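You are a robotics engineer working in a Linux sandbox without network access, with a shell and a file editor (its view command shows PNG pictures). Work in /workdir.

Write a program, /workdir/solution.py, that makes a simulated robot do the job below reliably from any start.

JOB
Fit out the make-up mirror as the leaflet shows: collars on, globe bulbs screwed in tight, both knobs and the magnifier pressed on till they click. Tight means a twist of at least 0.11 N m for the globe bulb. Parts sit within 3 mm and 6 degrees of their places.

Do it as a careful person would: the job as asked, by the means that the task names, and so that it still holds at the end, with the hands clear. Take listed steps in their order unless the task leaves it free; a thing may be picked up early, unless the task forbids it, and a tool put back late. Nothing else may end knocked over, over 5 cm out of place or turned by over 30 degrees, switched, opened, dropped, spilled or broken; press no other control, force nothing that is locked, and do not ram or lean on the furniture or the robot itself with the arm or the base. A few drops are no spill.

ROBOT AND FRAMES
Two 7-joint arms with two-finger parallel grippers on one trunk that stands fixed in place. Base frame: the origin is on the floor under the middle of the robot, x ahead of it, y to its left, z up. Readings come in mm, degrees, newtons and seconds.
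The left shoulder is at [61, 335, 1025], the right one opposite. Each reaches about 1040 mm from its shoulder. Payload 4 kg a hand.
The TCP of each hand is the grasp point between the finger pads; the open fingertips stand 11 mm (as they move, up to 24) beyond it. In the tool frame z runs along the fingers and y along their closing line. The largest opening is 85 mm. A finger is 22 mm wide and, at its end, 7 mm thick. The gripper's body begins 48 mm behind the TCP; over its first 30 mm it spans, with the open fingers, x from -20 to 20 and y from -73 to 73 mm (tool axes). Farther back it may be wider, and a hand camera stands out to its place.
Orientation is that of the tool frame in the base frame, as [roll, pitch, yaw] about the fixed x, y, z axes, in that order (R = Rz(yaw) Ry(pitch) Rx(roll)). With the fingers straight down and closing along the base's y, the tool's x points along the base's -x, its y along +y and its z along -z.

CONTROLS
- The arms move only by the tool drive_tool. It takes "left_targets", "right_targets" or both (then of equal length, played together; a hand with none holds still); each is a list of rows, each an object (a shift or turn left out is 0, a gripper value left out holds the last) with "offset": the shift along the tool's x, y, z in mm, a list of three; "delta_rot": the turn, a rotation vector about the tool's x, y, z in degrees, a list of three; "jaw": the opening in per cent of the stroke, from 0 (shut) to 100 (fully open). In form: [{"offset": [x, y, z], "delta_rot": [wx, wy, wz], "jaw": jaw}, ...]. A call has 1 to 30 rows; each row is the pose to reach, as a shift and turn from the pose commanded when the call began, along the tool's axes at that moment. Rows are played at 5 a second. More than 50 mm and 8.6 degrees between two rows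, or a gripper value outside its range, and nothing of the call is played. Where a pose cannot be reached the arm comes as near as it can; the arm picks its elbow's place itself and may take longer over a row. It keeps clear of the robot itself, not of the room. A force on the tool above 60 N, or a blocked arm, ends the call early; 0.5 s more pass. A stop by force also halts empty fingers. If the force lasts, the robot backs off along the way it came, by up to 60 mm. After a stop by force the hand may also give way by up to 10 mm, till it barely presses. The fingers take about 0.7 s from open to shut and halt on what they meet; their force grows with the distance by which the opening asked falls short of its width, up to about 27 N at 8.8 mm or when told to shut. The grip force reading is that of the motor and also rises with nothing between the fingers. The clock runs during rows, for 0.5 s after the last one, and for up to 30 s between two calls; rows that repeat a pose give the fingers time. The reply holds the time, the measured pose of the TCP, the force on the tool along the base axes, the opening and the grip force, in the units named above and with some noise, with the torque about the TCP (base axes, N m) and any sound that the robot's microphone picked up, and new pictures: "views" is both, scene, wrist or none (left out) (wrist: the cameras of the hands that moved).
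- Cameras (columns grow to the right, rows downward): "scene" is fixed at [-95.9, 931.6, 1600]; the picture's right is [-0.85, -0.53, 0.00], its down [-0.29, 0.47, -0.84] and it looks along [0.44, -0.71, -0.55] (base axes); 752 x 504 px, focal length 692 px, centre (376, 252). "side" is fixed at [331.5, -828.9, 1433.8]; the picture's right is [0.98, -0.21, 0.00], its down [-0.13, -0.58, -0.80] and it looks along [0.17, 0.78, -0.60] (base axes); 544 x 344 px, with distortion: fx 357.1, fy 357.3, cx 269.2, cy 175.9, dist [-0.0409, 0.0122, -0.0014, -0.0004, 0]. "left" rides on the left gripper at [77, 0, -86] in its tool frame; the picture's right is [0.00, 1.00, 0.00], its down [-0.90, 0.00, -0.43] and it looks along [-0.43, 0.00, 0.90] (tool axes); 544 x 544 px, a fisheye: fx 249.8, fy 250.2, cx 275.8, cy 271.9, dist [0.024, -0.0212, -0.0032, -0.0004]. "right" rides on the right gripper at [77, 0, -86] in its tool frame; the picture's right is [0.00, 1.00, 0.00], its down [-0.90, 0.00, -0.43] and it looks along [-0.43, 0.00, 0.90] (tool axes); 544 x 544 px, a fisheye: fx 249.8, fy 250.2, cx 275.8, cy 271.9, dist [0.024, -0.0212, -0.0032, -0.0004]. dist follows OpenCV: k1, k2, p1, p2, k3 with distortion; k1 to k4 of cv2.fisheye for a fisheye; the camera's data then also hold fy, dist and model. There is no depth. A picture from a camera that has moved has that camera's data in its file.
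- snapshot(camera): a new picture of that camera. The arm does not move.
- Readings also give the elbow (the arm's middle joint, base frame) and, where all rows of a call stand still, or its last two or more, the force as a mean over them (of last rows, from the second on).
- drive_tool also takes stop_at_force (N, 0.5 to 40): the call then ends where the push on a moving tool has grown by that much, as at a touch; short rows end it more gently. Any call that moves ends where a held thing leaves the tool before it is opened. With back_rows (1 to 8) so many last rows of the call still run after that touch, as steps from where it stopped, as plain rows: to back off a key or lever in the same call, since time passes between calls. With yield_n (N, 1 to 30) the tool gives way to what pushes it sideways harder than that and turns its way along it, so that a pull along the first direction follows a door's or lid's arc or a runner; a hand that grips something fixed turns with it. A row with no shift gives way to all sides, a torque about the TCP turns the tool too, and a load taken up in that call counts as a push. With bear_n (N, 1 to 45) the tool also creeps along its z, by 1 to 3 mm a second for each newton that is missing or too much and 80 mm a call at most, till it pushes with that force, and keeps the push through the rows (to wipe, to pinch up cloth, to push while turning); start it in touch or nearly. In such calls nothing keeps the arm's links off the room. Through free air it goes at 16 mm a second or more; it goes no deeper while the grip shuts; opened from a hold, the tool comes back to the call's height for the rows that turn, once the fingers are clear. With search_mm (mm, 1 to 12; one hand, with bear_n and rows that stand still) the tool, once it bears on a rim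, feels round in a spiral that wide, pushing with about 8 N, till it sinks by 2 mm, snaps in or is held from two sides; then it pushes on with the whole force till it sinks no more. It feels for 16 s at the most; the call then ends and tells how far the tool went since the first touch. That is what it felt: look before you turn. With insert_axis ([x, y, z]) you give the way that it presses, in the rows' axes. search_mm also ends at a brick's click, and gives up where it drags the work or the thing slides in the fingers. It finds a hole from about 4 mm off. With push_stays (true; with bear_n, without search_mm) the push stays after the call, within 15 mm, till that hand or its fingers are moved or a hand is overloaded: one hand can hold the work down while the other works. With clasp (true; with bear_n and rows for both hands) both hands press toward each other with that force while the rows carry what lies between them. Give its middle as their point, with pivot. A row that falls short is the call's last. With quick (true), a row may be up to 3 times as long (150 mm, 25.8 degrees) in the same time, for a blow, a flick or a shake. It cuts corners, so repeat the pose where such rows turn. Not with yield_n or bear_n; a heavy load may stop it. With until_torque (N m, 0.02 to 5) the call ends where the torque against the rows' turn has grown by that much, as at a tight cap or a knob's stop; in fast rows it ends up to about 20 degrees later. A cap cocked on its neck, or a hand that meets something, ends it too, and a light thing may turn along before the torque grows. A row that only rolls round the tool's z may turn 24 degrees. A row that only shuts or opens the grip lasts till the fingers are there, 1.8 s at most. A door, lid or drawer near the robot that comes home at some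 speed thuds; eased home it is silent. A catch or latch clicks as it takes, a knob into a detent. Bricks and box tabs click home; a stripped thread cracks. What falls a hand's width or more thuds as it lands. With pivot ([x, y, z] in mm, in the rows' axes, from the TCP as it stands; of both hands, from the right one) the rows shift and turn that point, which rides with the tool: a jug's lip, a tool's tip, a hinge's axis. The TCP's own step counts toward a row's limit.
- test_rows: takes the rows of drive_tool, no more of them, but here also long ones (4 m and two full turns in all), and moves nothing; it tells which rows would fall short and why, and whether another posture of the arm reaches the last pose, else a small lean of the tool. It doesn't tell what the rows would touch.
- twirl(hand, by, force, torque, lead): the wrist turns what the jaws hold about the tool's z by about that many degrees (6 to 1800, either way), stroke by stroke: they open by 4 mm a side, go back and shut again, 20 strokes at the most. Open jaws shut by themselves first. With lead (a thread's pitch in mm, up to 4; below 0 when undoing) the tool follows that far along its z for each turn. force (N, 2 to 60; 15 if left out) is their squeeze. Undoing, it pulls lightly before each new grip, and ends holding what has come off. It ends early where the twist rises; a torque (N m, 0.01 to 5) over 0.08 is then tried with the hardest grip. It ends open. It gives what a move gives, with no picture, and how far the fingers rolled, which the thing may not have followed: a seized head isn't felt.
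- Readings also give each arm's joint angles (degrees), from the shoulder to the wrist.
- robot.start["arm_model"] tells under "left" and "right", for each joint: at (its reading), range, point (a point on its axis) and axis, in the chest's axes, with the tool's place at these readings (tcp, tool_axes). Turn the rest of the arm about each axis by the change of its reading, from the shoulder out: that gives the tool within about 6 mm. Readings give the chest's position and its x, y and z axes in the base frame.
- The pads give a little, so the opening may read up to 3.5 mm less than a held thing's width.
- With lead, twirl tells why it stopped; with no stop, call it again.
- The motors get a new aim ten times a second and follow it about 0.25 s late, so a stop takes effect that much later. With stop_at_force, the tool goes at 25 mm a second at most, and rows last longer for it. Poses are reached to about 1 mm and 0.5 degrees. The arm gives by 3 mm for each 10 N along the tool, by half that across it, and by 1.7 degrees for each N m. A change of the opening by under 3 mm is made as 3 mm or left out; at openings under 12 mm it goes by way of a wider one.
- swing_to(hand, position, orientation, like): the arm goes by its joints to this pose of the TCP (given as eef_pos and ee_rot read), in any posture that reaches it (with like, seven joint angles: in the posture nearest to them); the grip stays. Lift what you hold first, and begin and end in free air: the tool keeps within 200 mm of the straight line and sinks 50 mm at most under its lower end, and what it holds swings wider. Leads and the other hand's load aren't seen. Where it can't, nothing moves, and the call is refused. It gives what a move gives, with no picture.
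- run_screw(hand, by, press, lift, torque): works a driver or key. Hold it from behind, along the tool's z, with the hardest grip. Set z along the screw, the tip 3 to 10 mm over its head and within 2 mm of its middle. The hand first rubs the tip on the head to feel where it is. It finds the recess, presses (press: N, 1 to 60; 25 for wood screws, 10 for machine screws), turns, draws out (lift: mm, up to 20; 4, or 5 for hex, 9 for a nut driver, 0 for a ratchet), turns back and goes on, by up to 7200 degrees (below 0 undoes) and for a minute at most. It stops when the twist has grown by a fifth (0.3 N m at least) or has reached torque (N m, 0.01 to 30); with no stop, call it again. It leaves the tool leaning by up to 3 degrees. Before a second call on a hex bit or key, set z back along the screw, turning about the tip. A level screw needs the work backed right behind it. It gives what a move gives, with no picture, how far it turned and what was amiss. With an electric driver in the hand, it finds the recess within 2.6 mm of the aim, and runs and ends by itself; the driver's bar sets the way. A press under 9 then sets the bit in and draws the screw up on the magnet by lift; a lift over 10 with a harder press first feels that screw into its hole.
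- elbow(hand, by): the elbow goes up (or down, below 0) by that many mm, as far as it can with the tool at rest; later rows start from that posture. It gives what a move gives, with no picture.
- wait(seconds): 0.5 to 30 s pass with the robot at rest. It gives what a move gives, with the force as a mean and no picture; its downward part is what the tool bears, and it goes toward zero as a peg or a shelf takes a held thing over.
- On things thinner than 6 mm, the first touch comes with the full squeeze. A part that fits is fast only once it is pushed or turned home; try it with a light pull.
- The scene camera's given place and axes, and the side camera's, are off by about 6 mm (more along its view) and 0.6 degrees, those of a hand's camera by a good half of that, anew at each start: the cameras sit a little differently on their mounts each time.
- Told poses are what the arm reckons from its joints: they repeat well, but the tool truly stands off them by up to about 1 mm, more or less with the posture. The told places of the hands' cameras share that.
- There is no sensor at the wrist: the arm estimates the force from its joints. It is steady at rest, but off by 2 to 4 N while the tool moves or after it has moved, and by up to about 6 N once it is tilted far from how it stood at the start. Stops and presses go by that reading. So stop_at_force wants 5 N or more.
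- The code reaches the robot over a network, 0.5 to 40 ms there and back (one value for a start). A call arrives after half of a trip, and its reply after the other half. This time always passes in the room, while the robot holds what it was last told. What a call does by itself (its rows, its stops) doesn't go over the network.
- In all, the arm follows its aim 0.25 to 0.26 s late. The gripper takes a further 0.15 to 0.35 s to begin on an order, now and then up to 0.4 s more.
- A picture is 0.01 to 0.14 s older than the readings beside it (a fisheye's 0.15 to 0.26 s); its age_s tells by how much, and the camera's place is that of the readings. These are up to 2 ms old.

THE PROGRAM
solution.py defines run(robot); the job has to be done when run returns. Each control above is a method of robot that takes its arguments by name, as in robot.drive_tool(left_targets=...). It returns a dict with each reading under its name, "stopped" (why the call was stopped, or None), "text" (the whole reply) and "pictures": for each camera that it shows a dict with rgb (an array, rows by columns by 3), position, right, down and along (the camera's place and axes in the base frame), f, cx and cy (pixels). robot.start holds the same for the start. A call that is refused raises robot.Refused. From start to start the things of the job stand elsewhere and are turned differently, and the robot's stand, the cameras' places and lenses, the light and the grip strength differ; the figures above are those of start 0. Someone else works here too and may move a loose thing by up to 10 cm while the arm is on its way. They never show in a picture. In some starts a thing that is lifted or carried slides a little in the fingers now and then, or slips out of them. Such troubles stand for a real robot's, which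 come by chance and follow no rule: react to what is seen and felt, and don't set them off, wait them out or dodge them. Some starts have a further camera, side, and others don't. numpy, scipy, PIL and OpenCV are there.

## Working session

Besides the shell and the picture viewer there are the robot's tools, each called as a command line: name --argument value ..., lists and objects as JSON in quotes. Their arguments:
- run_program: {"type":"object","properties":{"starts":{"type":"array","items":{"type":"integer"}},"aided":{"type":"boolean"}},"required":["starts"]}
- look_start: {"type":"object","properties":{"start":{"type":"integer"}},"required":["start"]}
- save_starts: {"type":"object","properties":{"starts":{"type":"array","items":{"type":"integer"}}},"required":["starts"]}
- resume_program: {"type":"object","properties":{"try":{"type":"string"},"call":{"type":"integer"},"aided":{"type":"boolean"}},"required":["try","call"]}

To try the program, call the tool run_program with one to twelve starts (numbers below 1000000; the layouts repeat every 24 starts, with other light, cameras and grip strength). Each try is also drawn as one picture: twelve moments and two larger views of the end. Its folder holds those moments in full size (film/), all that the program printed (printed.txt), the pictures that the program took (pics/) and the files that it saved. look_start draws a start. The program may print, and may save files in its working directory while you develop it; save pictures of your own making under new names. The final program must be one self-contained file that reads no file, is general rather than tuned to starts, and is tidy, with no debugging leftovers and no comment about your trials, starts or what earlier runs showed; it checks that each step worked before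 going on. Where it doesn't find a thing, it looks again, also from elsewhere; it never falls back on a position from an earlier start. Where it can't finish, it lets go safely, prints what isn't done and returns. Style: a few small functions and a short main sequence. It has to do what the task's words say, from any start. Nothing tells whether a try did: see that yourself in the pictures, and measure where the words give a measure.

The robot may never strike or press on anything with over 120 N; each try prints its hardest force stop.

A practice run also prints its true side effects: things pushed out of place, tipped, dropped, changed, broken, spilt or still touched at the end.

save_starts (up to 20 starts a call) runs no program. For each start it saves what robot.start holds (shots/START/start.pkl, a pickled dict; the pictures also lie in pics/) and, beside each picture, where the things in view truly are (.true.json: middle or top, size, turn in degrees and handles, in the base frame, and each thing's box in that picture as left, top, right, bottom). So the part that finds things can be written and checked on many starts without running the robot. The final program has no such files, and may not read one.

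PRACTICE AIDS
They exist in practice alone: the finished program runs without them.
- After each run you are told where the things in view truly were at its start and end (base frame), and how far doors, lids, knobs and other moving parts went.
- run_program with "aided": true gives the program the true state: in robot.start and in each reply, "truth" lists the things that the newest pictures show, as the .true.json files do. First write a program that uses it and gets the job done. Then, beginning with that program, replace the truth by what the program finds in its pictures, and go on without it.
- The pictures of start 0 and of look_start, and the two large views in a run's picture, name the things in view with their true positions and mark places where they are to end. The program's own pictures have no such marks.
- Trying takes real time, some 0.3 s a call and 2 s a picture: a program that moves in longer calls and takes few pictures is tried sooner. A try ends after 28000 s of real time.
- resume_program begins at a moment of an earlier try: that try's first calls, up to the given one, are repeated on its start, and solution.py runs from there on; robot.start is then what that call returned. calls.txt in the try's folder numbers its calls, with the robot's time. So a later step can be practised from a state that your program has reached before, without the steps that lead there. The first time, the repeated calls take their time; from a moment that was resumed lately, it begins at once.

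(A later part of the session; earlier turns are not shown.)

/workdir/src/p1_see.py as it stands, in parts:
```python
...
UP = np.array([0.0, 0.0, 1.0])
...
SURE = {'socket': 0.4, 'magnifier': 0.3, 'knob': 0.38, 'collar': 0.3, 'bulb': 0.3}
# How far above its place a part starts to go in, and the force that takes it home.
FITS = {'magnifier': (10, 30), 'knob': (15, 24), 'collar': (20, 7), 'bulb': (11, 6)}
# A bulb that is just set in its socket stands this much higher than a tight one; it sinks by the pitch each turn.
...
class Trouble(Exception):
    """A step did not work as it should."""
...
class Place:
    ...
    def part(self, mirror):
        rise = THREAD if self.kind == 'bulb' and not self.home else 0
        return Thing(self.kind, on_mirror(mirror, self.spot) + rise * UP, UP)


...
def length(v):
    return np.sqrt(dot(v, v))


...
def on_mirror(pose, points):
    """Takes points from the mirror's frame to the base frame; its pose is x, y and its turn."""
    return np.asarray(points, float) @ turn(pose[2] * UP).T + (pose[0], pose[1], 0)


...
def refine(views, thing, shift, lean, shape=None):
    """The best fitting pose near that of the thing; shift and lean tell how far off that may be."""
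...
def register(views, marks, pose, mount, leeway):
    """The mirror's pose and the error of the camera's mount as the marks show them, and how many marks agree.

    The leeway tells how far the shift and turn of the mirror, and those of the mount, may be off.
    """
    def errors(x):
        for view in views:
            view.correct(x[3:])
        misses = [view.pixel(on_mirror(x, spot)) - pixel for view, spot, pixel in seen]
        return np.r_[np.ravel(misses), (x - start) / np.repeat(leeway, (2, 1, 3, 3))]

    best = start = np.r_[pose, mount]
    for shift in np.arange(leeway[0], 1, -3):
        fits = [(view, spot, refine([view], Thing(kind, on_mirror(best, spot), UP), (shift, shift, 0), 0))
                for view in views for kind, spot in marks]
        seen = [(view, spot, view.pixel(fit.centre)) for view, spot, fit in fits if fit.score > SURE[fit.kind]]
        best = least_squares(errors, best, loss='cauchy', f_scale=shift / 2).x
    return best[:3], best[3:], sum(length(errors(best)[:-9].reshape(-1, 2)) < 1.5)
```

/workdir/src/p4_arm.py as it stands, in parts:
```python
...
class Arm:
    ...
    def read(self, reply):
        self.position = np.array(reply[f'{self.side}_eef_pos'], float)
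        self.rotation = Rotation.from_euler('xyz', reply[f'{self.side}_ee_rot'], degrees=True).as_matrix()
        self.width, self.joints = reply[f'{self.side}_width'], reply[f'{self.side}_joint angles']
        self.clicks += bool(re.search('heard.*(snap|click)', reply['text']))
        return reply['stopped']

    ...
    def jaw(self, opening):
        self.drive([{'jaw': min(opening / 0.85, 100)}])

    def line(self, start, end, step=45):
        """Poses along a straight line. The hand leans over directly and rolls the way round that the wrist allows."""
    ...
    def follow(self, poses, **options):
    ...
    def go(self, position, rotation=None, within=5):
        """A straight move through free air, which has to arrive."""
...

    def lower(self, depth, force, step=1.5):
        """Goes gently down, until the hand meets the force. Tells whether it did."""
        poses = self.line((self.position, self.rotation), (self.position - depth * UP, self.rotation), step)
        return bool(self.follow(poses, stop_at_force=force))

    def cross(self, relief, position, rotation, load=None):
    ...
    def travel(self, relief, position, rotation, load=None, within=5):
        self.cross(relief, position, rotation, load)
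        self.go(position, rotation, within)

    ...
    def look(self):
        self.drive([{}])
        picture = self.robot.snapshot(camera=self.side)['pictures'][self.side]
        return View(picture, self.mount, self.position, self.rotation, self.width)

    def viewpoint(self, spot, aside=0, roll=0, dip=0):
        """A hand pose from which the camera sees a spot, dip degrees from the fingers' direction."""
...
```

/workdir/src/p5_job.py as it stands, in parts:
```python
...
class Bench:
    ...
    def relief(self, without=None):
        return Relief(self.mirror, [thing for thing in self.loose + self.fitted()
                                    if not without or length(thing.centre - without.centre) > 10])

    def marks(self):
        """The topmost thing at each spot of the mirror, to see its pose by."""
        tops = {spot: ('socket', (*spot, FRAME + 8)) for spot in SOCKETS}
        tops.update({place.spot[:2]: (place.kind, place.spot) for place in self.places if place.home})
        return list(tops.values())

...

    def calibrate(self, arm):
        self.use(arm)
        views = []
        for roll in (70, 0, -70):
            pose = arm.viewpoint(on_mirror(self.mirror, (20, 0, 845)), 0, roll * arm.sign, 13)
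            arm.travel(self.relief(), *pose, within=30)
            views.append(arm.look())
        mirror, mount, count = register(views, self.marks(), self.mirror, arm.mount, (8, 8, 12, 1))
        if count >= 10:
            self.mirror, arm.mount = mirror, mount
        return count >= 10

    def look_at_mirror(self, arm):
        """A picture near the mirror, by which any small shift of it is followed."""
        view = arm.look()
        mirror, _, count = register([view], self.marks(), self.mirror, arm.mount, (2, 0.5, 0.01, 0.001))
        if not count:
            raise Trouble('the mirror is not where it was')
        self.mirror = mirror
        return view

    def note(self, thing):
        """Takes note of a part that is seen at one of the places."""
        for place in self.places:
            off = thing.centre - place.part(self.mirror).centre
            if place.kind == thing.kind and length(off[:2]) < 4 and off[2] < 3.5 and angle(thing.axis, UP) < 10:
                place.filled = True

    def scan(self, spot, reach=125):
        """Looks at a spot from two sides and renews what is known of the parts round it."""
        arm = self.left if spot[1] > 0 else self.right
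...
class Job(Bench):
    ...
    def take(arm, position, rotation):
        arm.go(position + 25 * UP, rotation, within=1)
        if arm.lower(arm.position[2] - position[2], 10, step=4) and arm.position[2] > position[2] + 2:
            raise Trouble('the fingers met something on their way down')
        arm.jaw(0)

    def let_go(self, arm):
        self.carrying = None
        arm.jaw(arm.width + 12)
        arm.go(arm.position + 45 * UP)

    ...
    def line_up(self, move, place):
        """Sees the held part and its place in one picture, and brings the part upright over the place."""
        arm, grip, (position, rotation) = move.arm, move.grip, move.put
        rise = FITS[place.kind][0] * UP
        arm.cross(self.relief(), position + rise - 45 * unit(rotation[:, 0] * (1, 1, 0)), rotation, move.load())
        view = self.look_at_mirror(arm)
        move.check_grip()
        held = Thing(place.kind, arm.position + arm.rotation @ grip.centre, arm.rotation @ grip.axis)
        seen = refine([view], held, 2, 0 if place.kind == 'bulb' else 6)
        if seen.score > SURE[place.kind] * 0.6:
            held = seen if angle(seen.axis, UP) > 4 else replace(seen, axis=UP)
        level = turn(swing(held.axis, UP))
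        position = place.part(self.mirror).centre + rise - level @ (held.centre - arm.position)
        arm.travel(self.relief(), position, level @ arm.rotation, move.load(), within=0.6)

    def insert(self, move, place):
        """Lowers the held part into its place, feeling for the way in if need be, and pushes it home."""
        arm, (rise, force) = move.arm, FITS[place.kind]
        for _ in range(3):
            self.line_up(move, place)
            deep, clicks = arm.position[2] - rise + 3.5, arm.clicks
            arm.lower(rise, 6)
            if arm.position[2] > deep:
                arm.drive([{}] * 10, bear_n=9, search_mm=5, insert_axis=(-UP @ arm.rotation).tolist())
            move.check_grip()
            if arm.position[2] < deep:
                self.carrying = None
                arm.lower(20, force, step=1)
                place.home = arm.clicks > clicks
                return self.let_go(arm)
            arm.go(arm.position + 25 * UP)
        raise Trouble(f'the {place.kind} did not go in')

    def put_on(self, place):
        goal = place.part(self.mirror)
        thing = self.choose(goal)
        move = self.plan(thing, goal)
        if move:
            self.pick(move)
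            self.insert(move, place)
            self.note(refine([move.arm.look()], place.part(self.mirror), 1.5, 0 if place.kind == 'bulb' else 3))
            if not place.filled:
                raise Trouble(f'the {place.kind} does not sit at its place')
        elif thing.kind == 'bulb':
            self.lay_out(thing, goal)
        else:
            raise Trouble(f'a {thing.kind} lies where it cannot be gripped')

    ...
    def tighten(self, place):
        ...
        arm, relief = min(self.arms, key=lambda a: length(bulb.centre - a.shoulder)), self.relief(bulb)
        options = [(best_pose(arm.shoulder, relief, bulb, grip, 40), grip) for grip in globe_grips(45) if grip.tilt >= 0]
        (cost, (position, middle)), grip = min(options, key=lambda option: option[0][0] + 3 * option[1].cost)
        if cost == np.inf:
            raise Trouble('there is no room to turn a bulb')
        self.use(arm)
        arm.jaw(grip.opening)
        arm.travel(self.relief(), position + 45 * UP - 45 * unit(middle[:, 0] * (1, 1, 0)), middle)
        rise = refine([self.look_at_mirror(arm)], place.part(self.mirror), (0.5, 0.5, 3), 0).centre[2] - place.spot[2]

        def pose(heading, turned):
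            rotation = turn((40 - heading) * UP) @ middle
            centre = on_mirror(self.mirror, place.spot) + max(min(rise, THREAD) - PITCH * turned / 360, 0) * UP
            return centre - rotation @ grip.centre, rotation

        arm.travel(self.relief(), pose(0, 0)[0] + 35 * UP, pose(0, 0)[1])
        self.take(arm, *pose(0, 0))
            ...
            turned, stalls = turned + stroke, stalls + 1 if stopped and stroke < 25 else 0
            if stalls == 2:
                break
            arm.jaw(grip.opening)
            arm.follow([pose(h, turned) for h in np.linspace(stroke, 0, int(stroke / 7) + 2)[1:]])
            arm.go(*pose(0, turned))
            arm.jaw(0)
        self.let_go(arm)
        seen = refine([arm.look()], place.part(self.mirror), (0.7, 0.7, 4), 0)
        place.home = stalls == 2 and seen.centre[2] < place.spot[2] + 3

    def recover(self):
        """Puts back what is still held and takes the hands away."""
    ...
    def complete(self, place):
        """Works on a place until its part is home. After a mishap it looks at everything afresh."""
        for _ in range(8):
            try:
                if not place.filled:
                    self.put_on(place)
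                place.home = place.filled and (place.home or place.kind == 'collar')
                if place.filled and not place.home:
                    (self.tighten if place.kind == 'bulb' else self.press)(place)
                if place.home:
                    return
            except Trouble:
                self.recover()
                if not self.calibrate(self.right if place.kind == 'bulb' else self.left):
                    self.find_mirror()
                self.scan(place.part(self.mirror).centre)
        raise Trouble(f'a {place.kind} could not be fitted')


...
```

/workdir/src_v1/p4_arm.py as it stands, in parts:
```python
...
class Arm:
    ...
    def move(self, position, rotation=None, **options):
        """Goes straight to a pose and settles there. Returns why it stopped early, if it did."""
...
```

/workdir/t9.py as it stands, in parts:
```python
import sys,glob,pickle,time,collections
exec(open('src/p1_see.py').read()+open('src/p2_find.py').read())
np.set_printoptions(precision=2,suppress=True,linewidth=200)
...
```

```bash
cd /workdir && cat > lg.sh <<'E'
#!/bin/bash
# lg.sh RUN [from to] [all]
f=$(ls -d runs/$1* | head -1)/out.txt
awk -F'[][]' -v a=${2:-0} -v b=${3:-99999} '/^\[/{n=$2} n>=a && n<=b' $f | if [ -n "$4" ]; then cat; else grep -v '    \. '; fi | sed 's/  */ /g; s/; the commanded pose is now the measured one//; s/ tilt 0 az 0//g' | cut -c1-${W:-230}
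E
chmod +x lg.sh; ./lg.sh 015 | grep -v '^ <' | grep -v 'scan' | head -120
```

```text
[0] > find_mirror
[19] register [1, 2, 3] [625.5 18.4 -0.4] moved [-0.5 -2.6 -0.4] n 17 [ 3.4 0.3 4.9 -0. 0. -0. ]
[34] register [4, 5, 6] [625.2 19.5 0.2] moved [-0.3 1.1 0.6] n 17 [ 5. 1.7 -4.7 -0.3 0. 0. ]
[34] > complete magnifier(-98, 0)
[34] > put_on magnifier(-98, 0)
[52] > pick (<magnifier [582.1 369.4 815.1] s 0.56>, left, <grip tilt 10 w 52 c 0.1>, R(lean 10 to 0 yaw 0), R(lean 10 to -30 yaw -30))
[57] refine pick pic [11] <magnifier [581.9 369.2 815.1] s 0.59> moved [-0.2 -0.2 0. ] 0.0 truth-seen [ 0.1 0.8 -0.1] tilt 0
[64] register [12] [625. 19.9 0.2] moved [-0.2 0.3 0. ] n 3 
[64] refine line_up pic [12] <magnifier [486.8 42.4 859.5] tilt 0 az 114 s 0.46> moved [-0.8 -0. -1.4] 0.4 truth-seen [0.2 0.6 0.5] tilt 0
[73] refine put_on pic [13] <magnifier [526.1 19.9 840.5] tilt 1 az -139 s 0.50> moved [-0.8 0.4 -2.5] 1.3 truth-seen [0.9 0.1 2.5] tilt 0
[73] > complete knob(-100, -62)
[73] > put_on knob(-100, -62)
[83] > pick (<knob [654.7 369.6 814.4] s 0.61>, left, <grip tilt 15 w 23.0 c 0.1>, R(lean 15 to 0 yaw 0), R(lean 15 to -90 yaw -90))
[88] refine pick pic [16] <knob [655.5 369.3 814.4] s 0.68> moved [ 0.7 -0.3 0. ] 0.0 truth-seen [-0.5 0.7 -0.4] tilt 0
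[95] register [17] [624.7 20.2 0.2] moved [-0.3 0.3 -0. ] n 3 
[95] refine line_up pic [17] <knob [524.2 2.7 867.8] tilt 4 az 28 s 0.43> moved [-0.6 0.5 -0.1] 3.7 truth-seen [0.8 0.3 0.2] tilt 0
[104] refine put_on pic [18] <knob [524.9 -42. 840.6] tilt 2 az 71 s 0.74> moved [-0. 0.1 -1.4] 1.6 truth-seen [ 0.1 -0. 1.4] tilt 0
[104] > complete knob(-100, 62)
[104] > put_on knob(-100, 62)
[114] > pick (<knob [526. 413.3 815. ] s 0.64>, left, <grip tilt 15 w 23.0 c 0.1>, R(lean 15 to 10 yaw 10), R(lean 15 to -90 yaw -90))
[119] refine pick pic [21] <knob [526.2 413.1 815. ] s 0.69> moved [ 0.2 -0.2 0. ] 0.0 truth-seen [-0.2 0.9 -1. ] tilt 0
[126] register [22] [625.3 19.8 0.2] moved [ 0.6 -0.4 0. ] n 4 
[126] refine line_up pic [22] <knob [524. 127. 855.8] tilt 5 az 22 s 0.50> moved [-0.4 0.3 -1.2] 4.6 truth-seen [-0. 0. 0.2] tilt 4
[137] refine put_on pic [23] <knob [524.9 81.5 841.9] tilt 1 az 70 s 0.73> moved [-0.2 0.1 -0.1] 1.0 truth-seen [0.1 0.5 0.1] tilt 0
[137] > complete collar(95, 118)
[137] > put_on collar(95, 118)
[146] > pick (<collar [637.9 249.5 811.3] s 0.63>, left, <grip tilt 15 w 36 c 0.1>, R(lean 15 to -10 yaw -10), R(lean 15 to -20 yaw -20))
[151] refine pick pic [26] <collar [638.5 249.1 811.3] s 0.62> moved [ 0.5 -0.5 0. ] 0.0 truth-seen [-0.5 0.9 -0.3] tilt 0
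[158] register [27] [625.6 18.9 0.2] moved [ 0.3 -0.9 -0. ] n 2 
[158] refine line_up pic [27] <collar [677.7 152. 864.6] tilt 1 az 11 s 0.38> moved [ 0.7 -1.3 0.9] 1.4 truth-seen [ 0.3 1. -1.6] tilt 0
[166] refine put_on pic [28] <collar [720.6 137.7 840.9] tilt 4 az -43 s 0.62> moved [0.4 0.5 1.4] 3.7 truth-seen [-0.6 0.3 -1.9] tilt 0
[166] > complete collar(20, 118)
[166] > put_on collar(20, 118)
[175] > pick (<collar [579.9 234.5 811.3] s 0.63>, left, <grip tilt 10 w 36 c 0.1>, R(lean 10 to -10 yaw -10), R(lean 10 to -20 yaw -20))
[180] refine pick pic [31] <collar [580.2 234. 811.3] s 0.62> moved [ 0.3 -0.5 0. ] 0.0 truth-seen [-0.2 1. -0.3] tilt 0
[187] register [32] [625.6 18.9 0.2] moved [0. 0. 0.] n 4 
[187] refine line_up pic [32] <collar [603.3 151.4 860.3] tilt 1 az -19 s 0.36> moved [ 0.6 -0.9 0.2] 1.2 truth-seen [-0.3 0.6 -0.3] tilt 1
[195] refine put_on pic [33] <collar [645.6 137.7 840.7] tilt 3 az -52 s 0.65> moved [0.4 0.7 1.2] 2.5 truth-seen [-0.6 0.3 -1.7] tilt 0
[195] > complete collar(-55, 118)
[195] > put_on collar(-55, 118)
[205] > pick (<collar [515.2 234.6 810.7] s 0.65>, left, <grip tilt 10 w 36 c 0.1>, R(lean 10 to -10 yaw -10), R(lean 10 to -20 yaw -20))
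[210] refine pick pic [36] <collar [515. 234.2 810.7] s 0.60> moved [-0.2 -0.4 0. ] 0.0 truth-seen [0. 0.8 0.3] tilt 0
[217] register [37] [625.5 19.7 0.4] moved [-0.1 0.8 0.1] n 4 
[217] refine line_up pic [37] <collar [527. 151.1 863. ] tilt 3 az -12 s 0.37> moved [-0.4 -0.7 3.4] 2.7 truth-seen [-0. 0.9 -2. ] tilt 0
[227] refine put_on pic [38] <collar [570.4 137.6 841. ] tilt 3 az -58 s 0.65> moved [0.7 0.2 1.5] 2.9 truth-seen [-0.4 0.4 -2. ] tilt 0
[227] > complete collar(95, -118)
[227] > put_on collar(95, -118)
[237] > pick (<collar [650.9 313.4 811.4] s 0.64>, left, <grip tilt 30 w 36 c 0.6>, R(lean 30 to 0 yaw 0), R(lean 30 to -30 yaw -30))
[242] refine pick pic [41] <collar [651. 313.1 811.4] s 0.65> moved [ 0.1 -0.3 0. ] 0.0 truth-seen [-0. 0.9 -0.4] tilt 0
[249] register [42] [624.9 19.2 0.2] moved [-0.6 -0.5 -0.1] n 1 
[249] refine line_up pic [42] <collar [682.8 -76.1 865.5] tilt 7 az -30 s 0.37> moved [ 0.3 -0.7 3.8] 7.2 truth-seen [ 0.2 0.1 -3.5] tilt 0
[260] refine put_on pic [43] <collar [720. -98.3 842.6] tilt 1 az -69 s 0.61> moved [-0.4 0.1 3.1] 1.4 truth-seen [ 0. 0.3 -3.6] tilt 0
[260] > complete collar(20, -118)
[260] > put_on collar(20, -118)
[270] > pick (<collar [579.9 299.5 811.4] s 0.64>, left, <grip tilt 20 w 36 c 0.2>, R(lean 20 to 0 yaw 0), R(lean 20 to -40 yaw -40))
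[275] refine pick pic [46] <collar [580.2 299.2 811.4] s 0.60> moved [ 0.4 -0.3 0. ] 0.0 truth-seen [-0.2 0.8 -0.4] tilt 0
[282] register [47] [624.3 19.6 0.4] moved [-0.6 0.3 0.1] n 2 
[282] refine line_up pic [47] <collar [611. -70.1 861.5] tilt 2 az -26 s 0.32> moved [-0.7 -0.5 2.4] 2.3 truth-seen [-0. 1.1 -2.5] tilt 0
[291] refine put_on pic [48] <collar [645.3 -98.3 840.9] tilt 4 az -46 s 0.65> moved [0.3 0. 1.4] 4.4 truth-seen [-0.3 0.3 -1.9] tilt 0
[291] > complete collar(-55, -118)
[291] > put_on collar(-55, -118)
[302] > pick (<collar [514.8 299.7 811.6] s 0.64>, left, <grip tilt 10 w 36 c 0.1>, R(lean 10 to 0 yaw 0), R(lean 10 to -40 yaw -40))
[307] refine pick pic [51] <collar [515.2 299.3 811.6] s 0.63> moved [ 0.5 -0.5 0. ] 0.0 truth-seen [-0.2 0.7 -0.6] tilt 0
[314] register [52] [624.9 19.8 0.4] moved [0.6 0.2 0. ] n 4 
[314] refine line_up pic [52] <collar [535.3 -71.6 868.9] tilt 3 az -8 s 0.40> moved [ 0.6 -0.8 1.9] 3.2 truth-seen [-0.3 0.6 -1.9] tilt 0
[322] refine put_on pic [53] <collar [570.3 -98.8 840.5] tilt 2 az -65 s 0.66> moved [-0.4 -0.2 1. ] 1.9 truth-seen [-0.3 0.8 -1.5] tilt 0
[322] > complete bulb(95, 118)
[322] > put_on bulb(95, 118)
[350] refine with_axis stem pic [58, 59] <bulb [ 498.5 -448.1 819.2] tilt 77 az -158 s 0.34> moved [0. 0. 0.] 6.8 truth-seen [0.6 1.7 0.5] tilt 77
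[350] refine with_axis stem pic [58, 59] <bulb [ 611.1 -446.8 819.3] tilt 88 az -60 s 0.38> moved [0. 0. 0.] 3.1 truth-seen [ 1. 1.4 -1.9] tilt 77
[360] refine with_axis stem pic [60, 61] <bulb [ 610.9 -446.5 819.6] tilt 76 az -64 s 0.32> moved [0. 0. 0.] 3.5 truth-seen [0.2 1.1 0.3] tilt 77
[360] refine with_axis stem pic [60, 61] <bulb [ 498.5 -447.8 819.5] tilt 85 az -156 s 0.33> moved [0. 0. 0.] 3.8 truth-seen [ 0.6 0.9 -1.4] tilt 77
[360] > pick (<bulb [ 610.9 -446.5 819.6] tilt 76 az -64 s 0.53>, right, <grip tilt 60 w 40 c 1.8>, R(lean 21 to 79 yaw -59), R(lean 60 to 40 yaw 40))
[365] refine pick pic [62] <bulb [ 610.8 -445.8 819.6] tilt 76 az -64 s 0.61> moved [-0.1 0.7 0. ] 0.0 truth-seen [0.2 0.3 0.3] tilt 77
[372] register [63] [624.9 19.8 0.4] moved [0. 0. 0.] n 0 
[372] TROUBLE the mirror is not where it was
[372] > recover
[372] > set_down (<bulb [ 610.9 -446.5 819.6] tilt 76 az -64 s 0.53>, right, <grip tilt 60 w 40 c 1.8>, R(lean 21 to 79 yaw -59), R(lean 60 to 40 yaw 40)) [ 610. -451.2 832.1] R(lean 21 to 79 yaw -59)
[394] register [64, 65, 66] [625.9 18.6 -0.3] moved [ 1. -1.1 -0.7] n 23 [ 3.2 -0.7 4.7 -0.3 0.1 -0. ]
[405] > put_on bulb(95, 118)
[415] refine with_axis stem pic [69, 70] <bulb [ 498.8 -447.7 819.8] tilt 86 az -156 s 0.28> moved [0. 0. 0.] 1.4 truth-seen [ 0.2 0.8 -2. ] tilt 78
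[415] refine with_axis stem pic [69, 70] <bulb [ 617. -443.8 818.6] tilt 70 az -45 s 0.24> moved [0. 0. 0.] 5.1 truth-seen [2. 3.8 1.6] tilt 78
[415] > pick (<bulb [ 617. -443.8 818.6] tilt 70 az -45 s 0.51>, right, <grip tilt 50 w 40 c 1.2>, R(lean 20 to 123 yaw -43), R(lean 50 to 40 yaw 40))
[420] refine pick pic [71] <bulb [ 616.9 -443.6 818.6] tilt 70 az -45 s 0.57> moved [-0.1 0.2 0. ] 0.0 truth-seen [2.1 3.6 1.6] tilt 78
[427] register [72] [625.9 18.6 -0.3] moved [0. 0. 0.] n 0 
[427] TROUBLE the mirror is not where it was
[427] > recover
[427] > set_down (<bulb [ 617. -443.8 818.6] tilt 70 az -45 s 0.51>, right, <grip tilt 50 w 40 c 1.2>, R(lean 20 to 123 yaw -43), R(lean 50 to 40 yaw 40)) [ 619.5 -447.7 831.1] R(lean 20 to 123 yaw -43)
[448] register [73, 74, 75] [625.7 18.5 -0.2] moved [-0.2 -0.2 0.1] n 23 [ 3.5 -0.7 4.9 -0.2 0. -0.2]
[459] > put_on bulb(95, 118)
[469] refine with_axis stem pic [78, 79] <bulb [ 617.5 -443.4 818.9] tilt 78 az -59 s 0.36> moved [0. 0. 0.] 5.7 truth-seen [ 0.5 1.4 -0.3] tilt 78
[469] refine with_axis stem pic [78, 79] <bulb [ 498.7 -448. 819.7] tilt 84 az -156 s 0.34> moved [0. 0. 0.] 1.4 truth-seen [ 0.5 1.1 -1.4] tilt 77
[469] > pick (<bulb [ 617.5 -443.4 818.9] tilt 78 az -59 s 0.53>, right, <grip tilt 55 w 40 c 1.5>, R(lean 24 to 103 yaw -55), R(lean 55 to 40 yaw 40))
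[474] refine pick pic [80] <bulb [ 617.3 -443.9 818.9] tilt 78 az -59 s 0.47> moved [-0.2 -0.5 0. ] 0.0 truth-seen [ 0.7 1.8 -0.3] tilt 78
[481] register [81] [625.7 18.5 -0.2] moved [0. 0. 0.] n 0 
[481] TROUBLE the mirror is not where it was
[481] > recover
[481] > set_down (<bulb [ 617.5 -443.4 818.9] tilt 78 az -59 s 0.53>, right, <grip tilt 55 w 40 c 1.5>, R(lean 24 to 103 yaw -55), R(lean 55 to 40 yaw 40)) [ 618.8 -448.7 831.1] R(lean 24 to 103 yaw -55)
[504] register [82, 83, 84] [625.7 18.3 -0. ] moved [ 0. -0.2 0.1] n 23 [ 3.1 -0.4 4.7 -0.3 0.2 -0.3]
[515] > put_on bulb(95, 118)
[525] refine with_axis stem pic [87, 88] <bulb [ 617.9 -442.2 818.8] tilt 81 az -62 s 0.25> moved [0. 0. 0.] 2.5 truth-seen [-0.3 0.7 -1. ] tilt 78
[525] refine with_axis stem pic [87, 88] <bulb [ 498.6 -448.2 819.9] tilt 86 az -156 s 0.32> moved [0. 0. 0.] 1.9 truth-seen [ 0.5 1.3 -2. ] tilt 77
[525] > pick (<bulb [ 617.9 -442.2 818.8] tilt 81 az -62 s 0.51>, right, <grip tilt 60 w 40 c 1.8>, R(lean 24 to 92 yaw -58), R(lean 60 to 40 yaw 40))
[530] refine pick pic [89] <bulb [ 617.3 -442.2 818.8] tilt 81 az -62 s 0.55> moved [-0.6 0. 0. ] 0.0 truth-seen [ 0.3 0.7 -1. ] tilt 78
[537] register [90] [625.7 18.3 -0. ] moved [0. 0. 0.] n 0 
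[537] TROUBLE the mirror is not where it was
[537] > recover
[537] > set_down (<bulb [ 617.9 -442.2 818.8] tilt 81 az -62 s 0.51>, right, <grip tilt 60 w 40 c 1.8>, R(lean 24 to 92 yaw -58), R(lean 60 to 40 yaw 40)) [ 618.1 -447.7 831. ] R(lean 24 to 92 yaw -58)
[559] register [91, 92, 93] [625.7 18.2 0.1] moved [ 0. -0.1 0.1] n 23 [ 3. -0.5 5. -0.2 0.2 -0.4]
[570] > put_on bulb(95, 118)
[579] refine with_axis stem pic [96, 97] <bulb [ 618.6 -442.6 818.7] tilt 89 az -61 s 0.27> moved [0. 0. 0.] 4.3 truth-seen [ 0.2 1.1 -2.5] tilt 78
[579] refine with_axis stem pic [96, 97] <bulb [ 498.7 -448.2 820. ] tilt 86 az -156 s 0.32> moved [0. 0. 0.] 0.5 truth-seen [ 0.4 1.3 -2.2] tilt 77
[579] > pick (<bulb [ 618.6 -442.6 818.7] tilt 89 az -61 s 0.49>, right, <grip tilt 65 w 40 c 2.1>, R(lean 24 to 117 yaw -61), R(lean 65 to 40 yaw 40))
[584] refine pick pic [98] <bulb [ 618.3 -442.6 818.7] tilt 89 az -61 s 0.51> moved [-0.3 -0.1 0. ] 0.0 truth-seen [ 0.5 1.1 -2.5] tilt 78
[591] register [99] [625.7 18.2 0.1] moved [0. 0. 0.] n 0 
[591] TROUBLE the mirror is not where it was
[591] > recover
[591] > set_down (<bulb [ 618.6 -442.6 818.7] tilt 89 az -61 s 0.49>, right, <grip tilt 65 w 40 c 2.1>, R(lean 24 to 117 yaw -61), R(lean 65 to 40 yaw 40)) [ 621.1 -447.4 830.9] R(lean 24 to 117 yaw -61)
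[612] register [100, 101, 102] [626.1 18.5 0.1] moved [ 0.3 0.2 -0. ] n 23 [ 3.1 -0.7 4.9 -0.3 0.2 -0.4]
[623] > put_on bulb(95, 118)
```

```bash
cd /workdir && python rp.py 015 272 60 61 63 72 && W=330 ./lg.sh 015 64 73 all && W=330 ./lg.sh 015 126 137 all | grep drive && W=330 ./lg.sh 015 249 260 all | grep drive
```

```text
[64] register [12] [625. 19.9 0.2] moved [-0.2 0.3 0. ] n 3 
[64] refine line_up pic [12] <magnifier [486.8 42.4 859.5] tilt 0 az 114 s 0.46> moved [-0.8 -0. -1.4] 0.4 truth-seen [0.2 0.6 0.5] tilt 0
[65] . drive l 3 t 101.2 [526.8, 19.7, 881.8] w 52.1 F [-1.8 1.6 -2.4] Mz 0.03 q [40 36 10 89 -7 46 2]
[66] . drive l 2 t 102.1 [527.0, 20.4, 875.9] w 52.1 F [-0.8 1.6 -1.3] Mz 0.06 q [40 37 10 89 -7 45 2]
[67] . drive l 7 {'stop_at_force': 6} t 104.0 [526.5, 20.2, 866.0] w 52.1 F [-1.1 1.9 1.9] Mz -0.09 q [40 37 10 90 -8 44 2]
[68] . drive l 21 {'stop_at_force': 30} t 108.7 [527.1, 19.6, 862.5] w 52.1 F [-8.6 7.7 28.1] Mz 0.07 q [40 38 9 90 -8 42 2] !! heard: snap
[69] . drive l 1 t 110.2 [527.1, 19.7, 862.4] w 64.8 F [-0.5 2.4 0.9] Mz 0.08 q [40 38 9 90 -8 42 2]
[70] . drive l 3 t 111.3 [526.6, 20.2, 891.0] w 64.8 F [-0.7 1.4 0.1] Mz 0.03 q [40 35 10 89 -7 46 2]
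[71] . drive l 2 t 112.2 [527.1, 19.1, 907.1] w 64.8 F [-0.4 1.2 -1. ] Mz -0.01 q [40 34 10 87 -6 49 1]
[72] . drive l 1 t 112.9 [527.1, 19.2, 906.7] w 64.8 F [-0.4 1.2 -1. ] Mz -0.01 q [40 34 10 87 -6 49 1]
[73] refine put_on pic [13] <magnifier [526.1 19.9 840.5] tilt 1 az -139 s 0.50> moved [-0.8 0.4 -2.5] 1.3 truth-seen [0.9 0.1 2.5] tilt 0
[73] > complete knob(-100, -62)
[73] > put_on knob(-100, -62)
[73] > scan [655. 369.8 813.9]
[127] . drive l 2 t 181.9 [524.5, 129.7, 885.7] w 23.9 F [-1.6 2.3 -0.5] Mz 0.08 q [ 5 34 -15 94 -8 48 78]
[128] . drive l 3 t 183.1 [523.8, 82.6, 886.2] w 23.9 F [-3. 2. 1.2] Mz 0.3 q [ 13 34 -13 94 -5 44 71]
[129] . drive l 2 t 184.0 [523.6, 83.8, 881.3] w 23.9 F [-1.8 1.4 0.7] Mz 0.28 q [ 13 34 -13 96 -5 42 70]
[130] . drive l 2 t 184.9 [523.3, 82.5, 881.2] w 23.9 F [-1.3 1.1 0.6] Mz 0.2 q [ 13 34 -13 95 -5 43 70]
[131] . drive l 2 t 185.8 [524.4, 83.0, 882.3] w 23.9 F [-1.5 1.3 0.7] Mz 0.08 q [ 13 34 -13 95 -5 43 70]
[132] . drive l 11 {'stop_at_force': 6} t 188.5 [523.7, 83.3, 867.5] w 23.9 F [-2.5 1.6 2.6] Mz 0.28 q [ 13 35 -13 96 -5 40 71]
[133] . drive l 21 {'stop_at_force': 24} t 192.2 [523.4, 83.6, 866.4] w 23.9 F [-3.1 0.4 2.2] Mz 0.36 q [ 13 35 -13 96 -5 40 71] !! heard: snap stopped in row 16 (left hand): the force on the tool changed by as much as was asked; the commanded pose now lies on the row's line, as far along as the tool got
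[134] . drive l 1 t 193.4 [525.1, 83.3, 865.8] w 36.0 F [-1.6 1.2 -0.4] Mz 0.24 q [ 13 35 -13 96 -5 40 71]
[135] . drive l 3 t 194.5 [524.4, 83.6, 911.5] w 35.6 F [-1.6 -0.3 -0.3] Mz 0.11 q [ 12 32 -14 93 -5 47 70]
[136] . drive l 1 t 195.2 [524.3, 83.6, 911.1] w 35.6 F [-1.5 -0.3 -0.2] Mz 0.11 q [ 12 32 -14 93 -5 47 70]
[250] . drive l 3 t 329.7 [713.7, -92.9, 881.8] w 36.0 F [-1.6 0.2 2.9] Mz 0.13 q [ 41 51 15 72 -22 23 12]
[251] . drive l 2 t 330.6 [713.7, -95.0, 876.4] w 36.0 F [-0.2 0.6 2.5] Mz 0.02 q [ 42 51 15 72 -21 22 11]
[252] . drive l 2 t 331.5 [713.7, -93.2, 875.7] w 36.0 F [-1.6 0.7 3.3] Mz -0.04 q [ 41 51 15 72 -22 22 12]
[253] . drive l 2 t 332.4 [713.9, -93.6, 875.9] w 36.0 F [-2. 1.9 3.7] Mz -0.02 q [ 41 51 15 72 -22 22 12]
[254] . drive l 14 {'stop_at_force': 6} t 335.2 [714.4, -94.9, 865.7] w 35.6 F [-0.4 0.6 3.6] Mz 0.16 q [ 41 52 14 72 -22 21 12] !! stopped in row 12 (left hand): the force on the tool changed by as much as was asked; the commanded pose now lies on the row's line, as far along as the tool got
[255] . drive l 10 {'bear_n': 9, 'search_mm': 5} t 338.6 [713.6, -93.7, 858.7] w 35.6 F [-1. 0.6 3.3] Mz 0.07 q [ 40 52 12 74 -22 18 13] !! the left tool went since the first touch: [-0.7, 1.0, -7.2] stopped in row 10 (left hand): it sank and bears again, or is held from two sides
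[256] . drive l 21 {'stop_at_force': 7} t 340.7 [713.4, -93.7, 858.6] w 35.6 F [-1.1 0.7 3.3] Mz 0.05 q [ 40 52 12 74 -22 17 13] !! stopped in row 8 (left hand): the force on the tool changed by as much as was asked; the commanded pose now lies on the row's line, as far along as the tool got
[257] . drive l 1 t 341.8 [714.5, -94.0, 857.8] w 47.7 F [-1.8 0.6 2.3] Mz 0.11 q [ 40 52 12 74 -22 17 13]
[258] . drive l 3 t 342.9 [713.7, -93.9, 903.3] w 47.7 F [-3. 1.7 0.8] Mz 0.03 q [ 41 49 14 72 -20 23 11]
[259] . drive l 1 t 343.6 [713.6, -93.9, 903.1] w 47.7 F [-2.9 1.7 0.9] Mz 0.04 q [ 41 49 14 72 -20 23 11]
```

View /workdir/v/a.png

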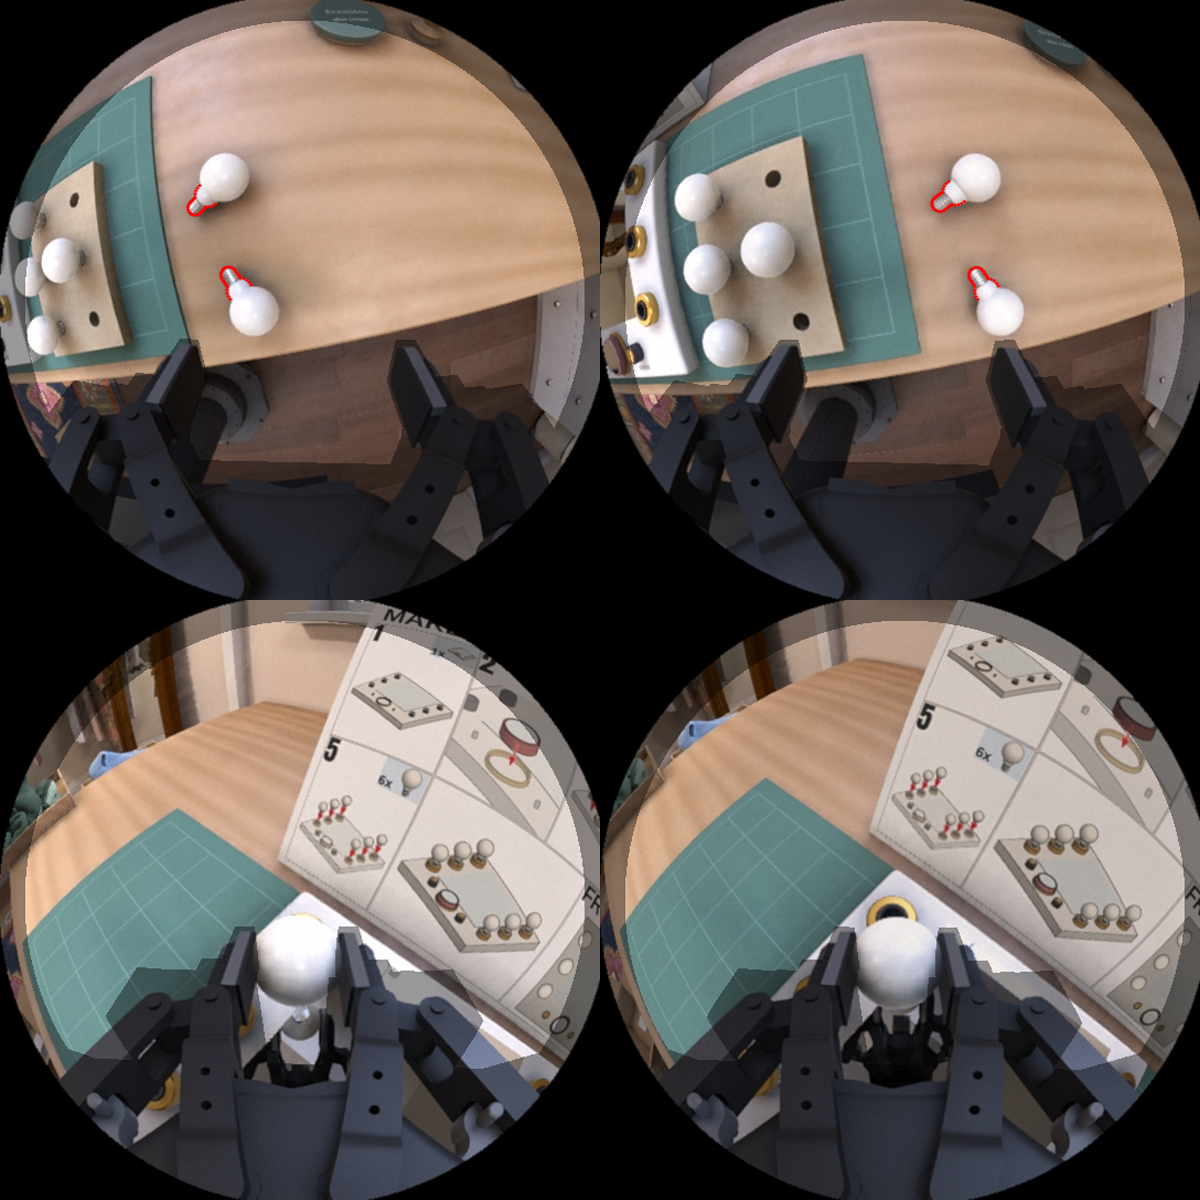

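```bash
cd /workdir && python - <<'E'
def sub(f,*pairs):
    s=open(f).read()
    for a,b in pairs:
        assert a in s,(f,a)
        s=s.replace(a,b)
    open(f,'w').write(s)
sub('src/p1_see.py',
("""# How far above its place a part starts to go in, and the force that takes it home.
FITS = {'magnifier': (10, 30), 'knob': (15, 24), 'collar': (20, 7), 'bulb': (11, 6)}""",
"""# How far above its place a part rests when it misses its way in, and the force that takes it home.
FITS = {'magnifier': (7, 24), 'knob': (11, 22), 'collar': (16, 7), 'bulb': (7, 6)}"""),
("if fit.score > SURE[fit.kind]]","if fit.score > 0.7 * SURE[fit.kind]]"))
sub('src/p4_arm.py',
('''    def lower(self, depth, force, step=1.5):
        """Goes gently down, until the hand meets the force. Tells whether it did."""
        poses = self.line((self.position, self.rotation), (self.position - depth * UP, self.rotation), step)
        return bool(self.follow(poses, stop_at_force=force))
''','''    def lower(self, depth, force):
        """Goes gently down, until the hand meets the force. Tells whether it did."""
        poses = [(self.position - share * depth * UP, self.rotation) for share in np.linspace(0.05, 1, 20)]
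        return bool(self.follow(poses, stop_at_force=force))
'''))
sub('src/p5_job.py',
('''        view = arm.look()
        mirror, _, count = register([view], self.marks(), self.mirror, arm.mount, (2, 0.5, 0.01, 0.001))
        if not count:
            raise Trouble('the mirror is not where it was')
        self.mirror = mirror
        return view
''','''        view = arm.look()
        self.mirror, _, count = register([view], self.marks(), self.mirror, arm.mount, (2, 0.5, 0.01, 0.001))
        return view, count

    def inspect(self, arm, place):
        """Looks at the whole mirror. Returns how far above its final height a part sits at the place."""
        arm.jaw(85)
        arm.travel(self.relief(), *self.overview(arm, 0), within=30)
        view, count = self.look_at_mirror(arm)
        if count < 3:
            raise Trouble('the mirror is not where it was')
        seen = refine([view], place.part(self.mirror), (0.4, 0.4, 3), 0)
        if seen.score < 0.7 * SURE[place.kind] or length((seen.centre - place.part(self.mirror).centre)[:2]) > 2:
            raise Trouble(f'the {place.kind} is not at its place')
        return seen.centre[2] - place.spot[2]
'''),
('''        for roll in (70, 0, -70):
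            pose = arm.viewpoint(on_mirror(self.mirror, (20, 0, 845)), 0, roll * arm.sign, 13)
            arm.travel(self.relief(), *pose, within=30)
''','''        for roll in (70, 0, -70):
            arm.travel(self.relief(), *self.overview(arm, roll * arm.sign), within=30)
'''),
('''    def calibrate(self, arm):
''','''    def overview(self, arm, roll):
        return arm.viewpoint(on_mirror(self.mirror, (20, 0, 845)), 0, roll, 13)

    def calibrate(self, arm):
'''),
("arm.lower(arm.position[2] - position[2], 10, step=4)","arm.lower(arm.position[2] - position[2], 10)"),
("arm.go(position + 25 * UP, rotation, within=1)","arm.go(position + 25 * UP, rotation, within=1.2)"),
("within=0.6","within=1.2"),("within=1)","within=1.2)"),
("rise = FITS[place.kind][0] * UP","rise = (FITS[place.kind][0] + 4) * UP"),
("view = self.look_at_mirror(arm)\n        move.check","view, _ = self.look_at_mirror(arm)\n        move.check"),
("arm, (rise, force) = move.arm","arm, (rim, force) = move.arm"),
("arm.position[2] - rise + 3.5, arm.clicks","arm.position[2] - 4 - rim / 2, arm.clicks"),
("arm.lower(rise, 6)","arm.lower(rim + 4, 6)"),
("arm.lower(20, force, step=1)","arm.lower(5 + force, force)"),
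("""                place.home = arm.clicks > clicks
                return self.let_go(arm)
""","""                self.let_go(arm)
                return arm.clicks > clicks
"""),
("""            self.insert(move, place)
            self.note(refine([move.arm.look()], place.part(self.mirror), 1.5, 0 if place.kind == 'bulb' else 3))
            if not place.filled:
                raise Trouble(f'the {place.kind} does not sit at its place')
""","""            clicked = self.insert(move, place)
            place.filled, place.home = True, clicked and place.kind in ('magnifier', 'knob')
            self.inspect(move.arm, place)
"""),
("rise = refine([self.look_at_mirror(arm)], place.part(self.mirror), (0.5, 0.5, 3), 0).centre[2] - place.spot[2]",
 "rise = refine([self.look_at_mirror(arm)[0]], place.part(self.mirror), (0.5, 0.5, 3), 0).centre[2] - place.spot[2]"),
("""        seen = refine([arm.look()], place.part(self.mirror), (0.7, 0.7, 4), 0)
        place.home = stalls == 2 and seen.centre[2] < place.spot[2] + 3
""","""        place.home = stalls == 2
        self.inspect(arm, place)
"""),
("""            except Trouble:
                self.recover()
""","""            except Trouble:
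                place.filled = False
                self.recover()
"""),
)
E
./mk.sh
```

```text
896 clean.py
```

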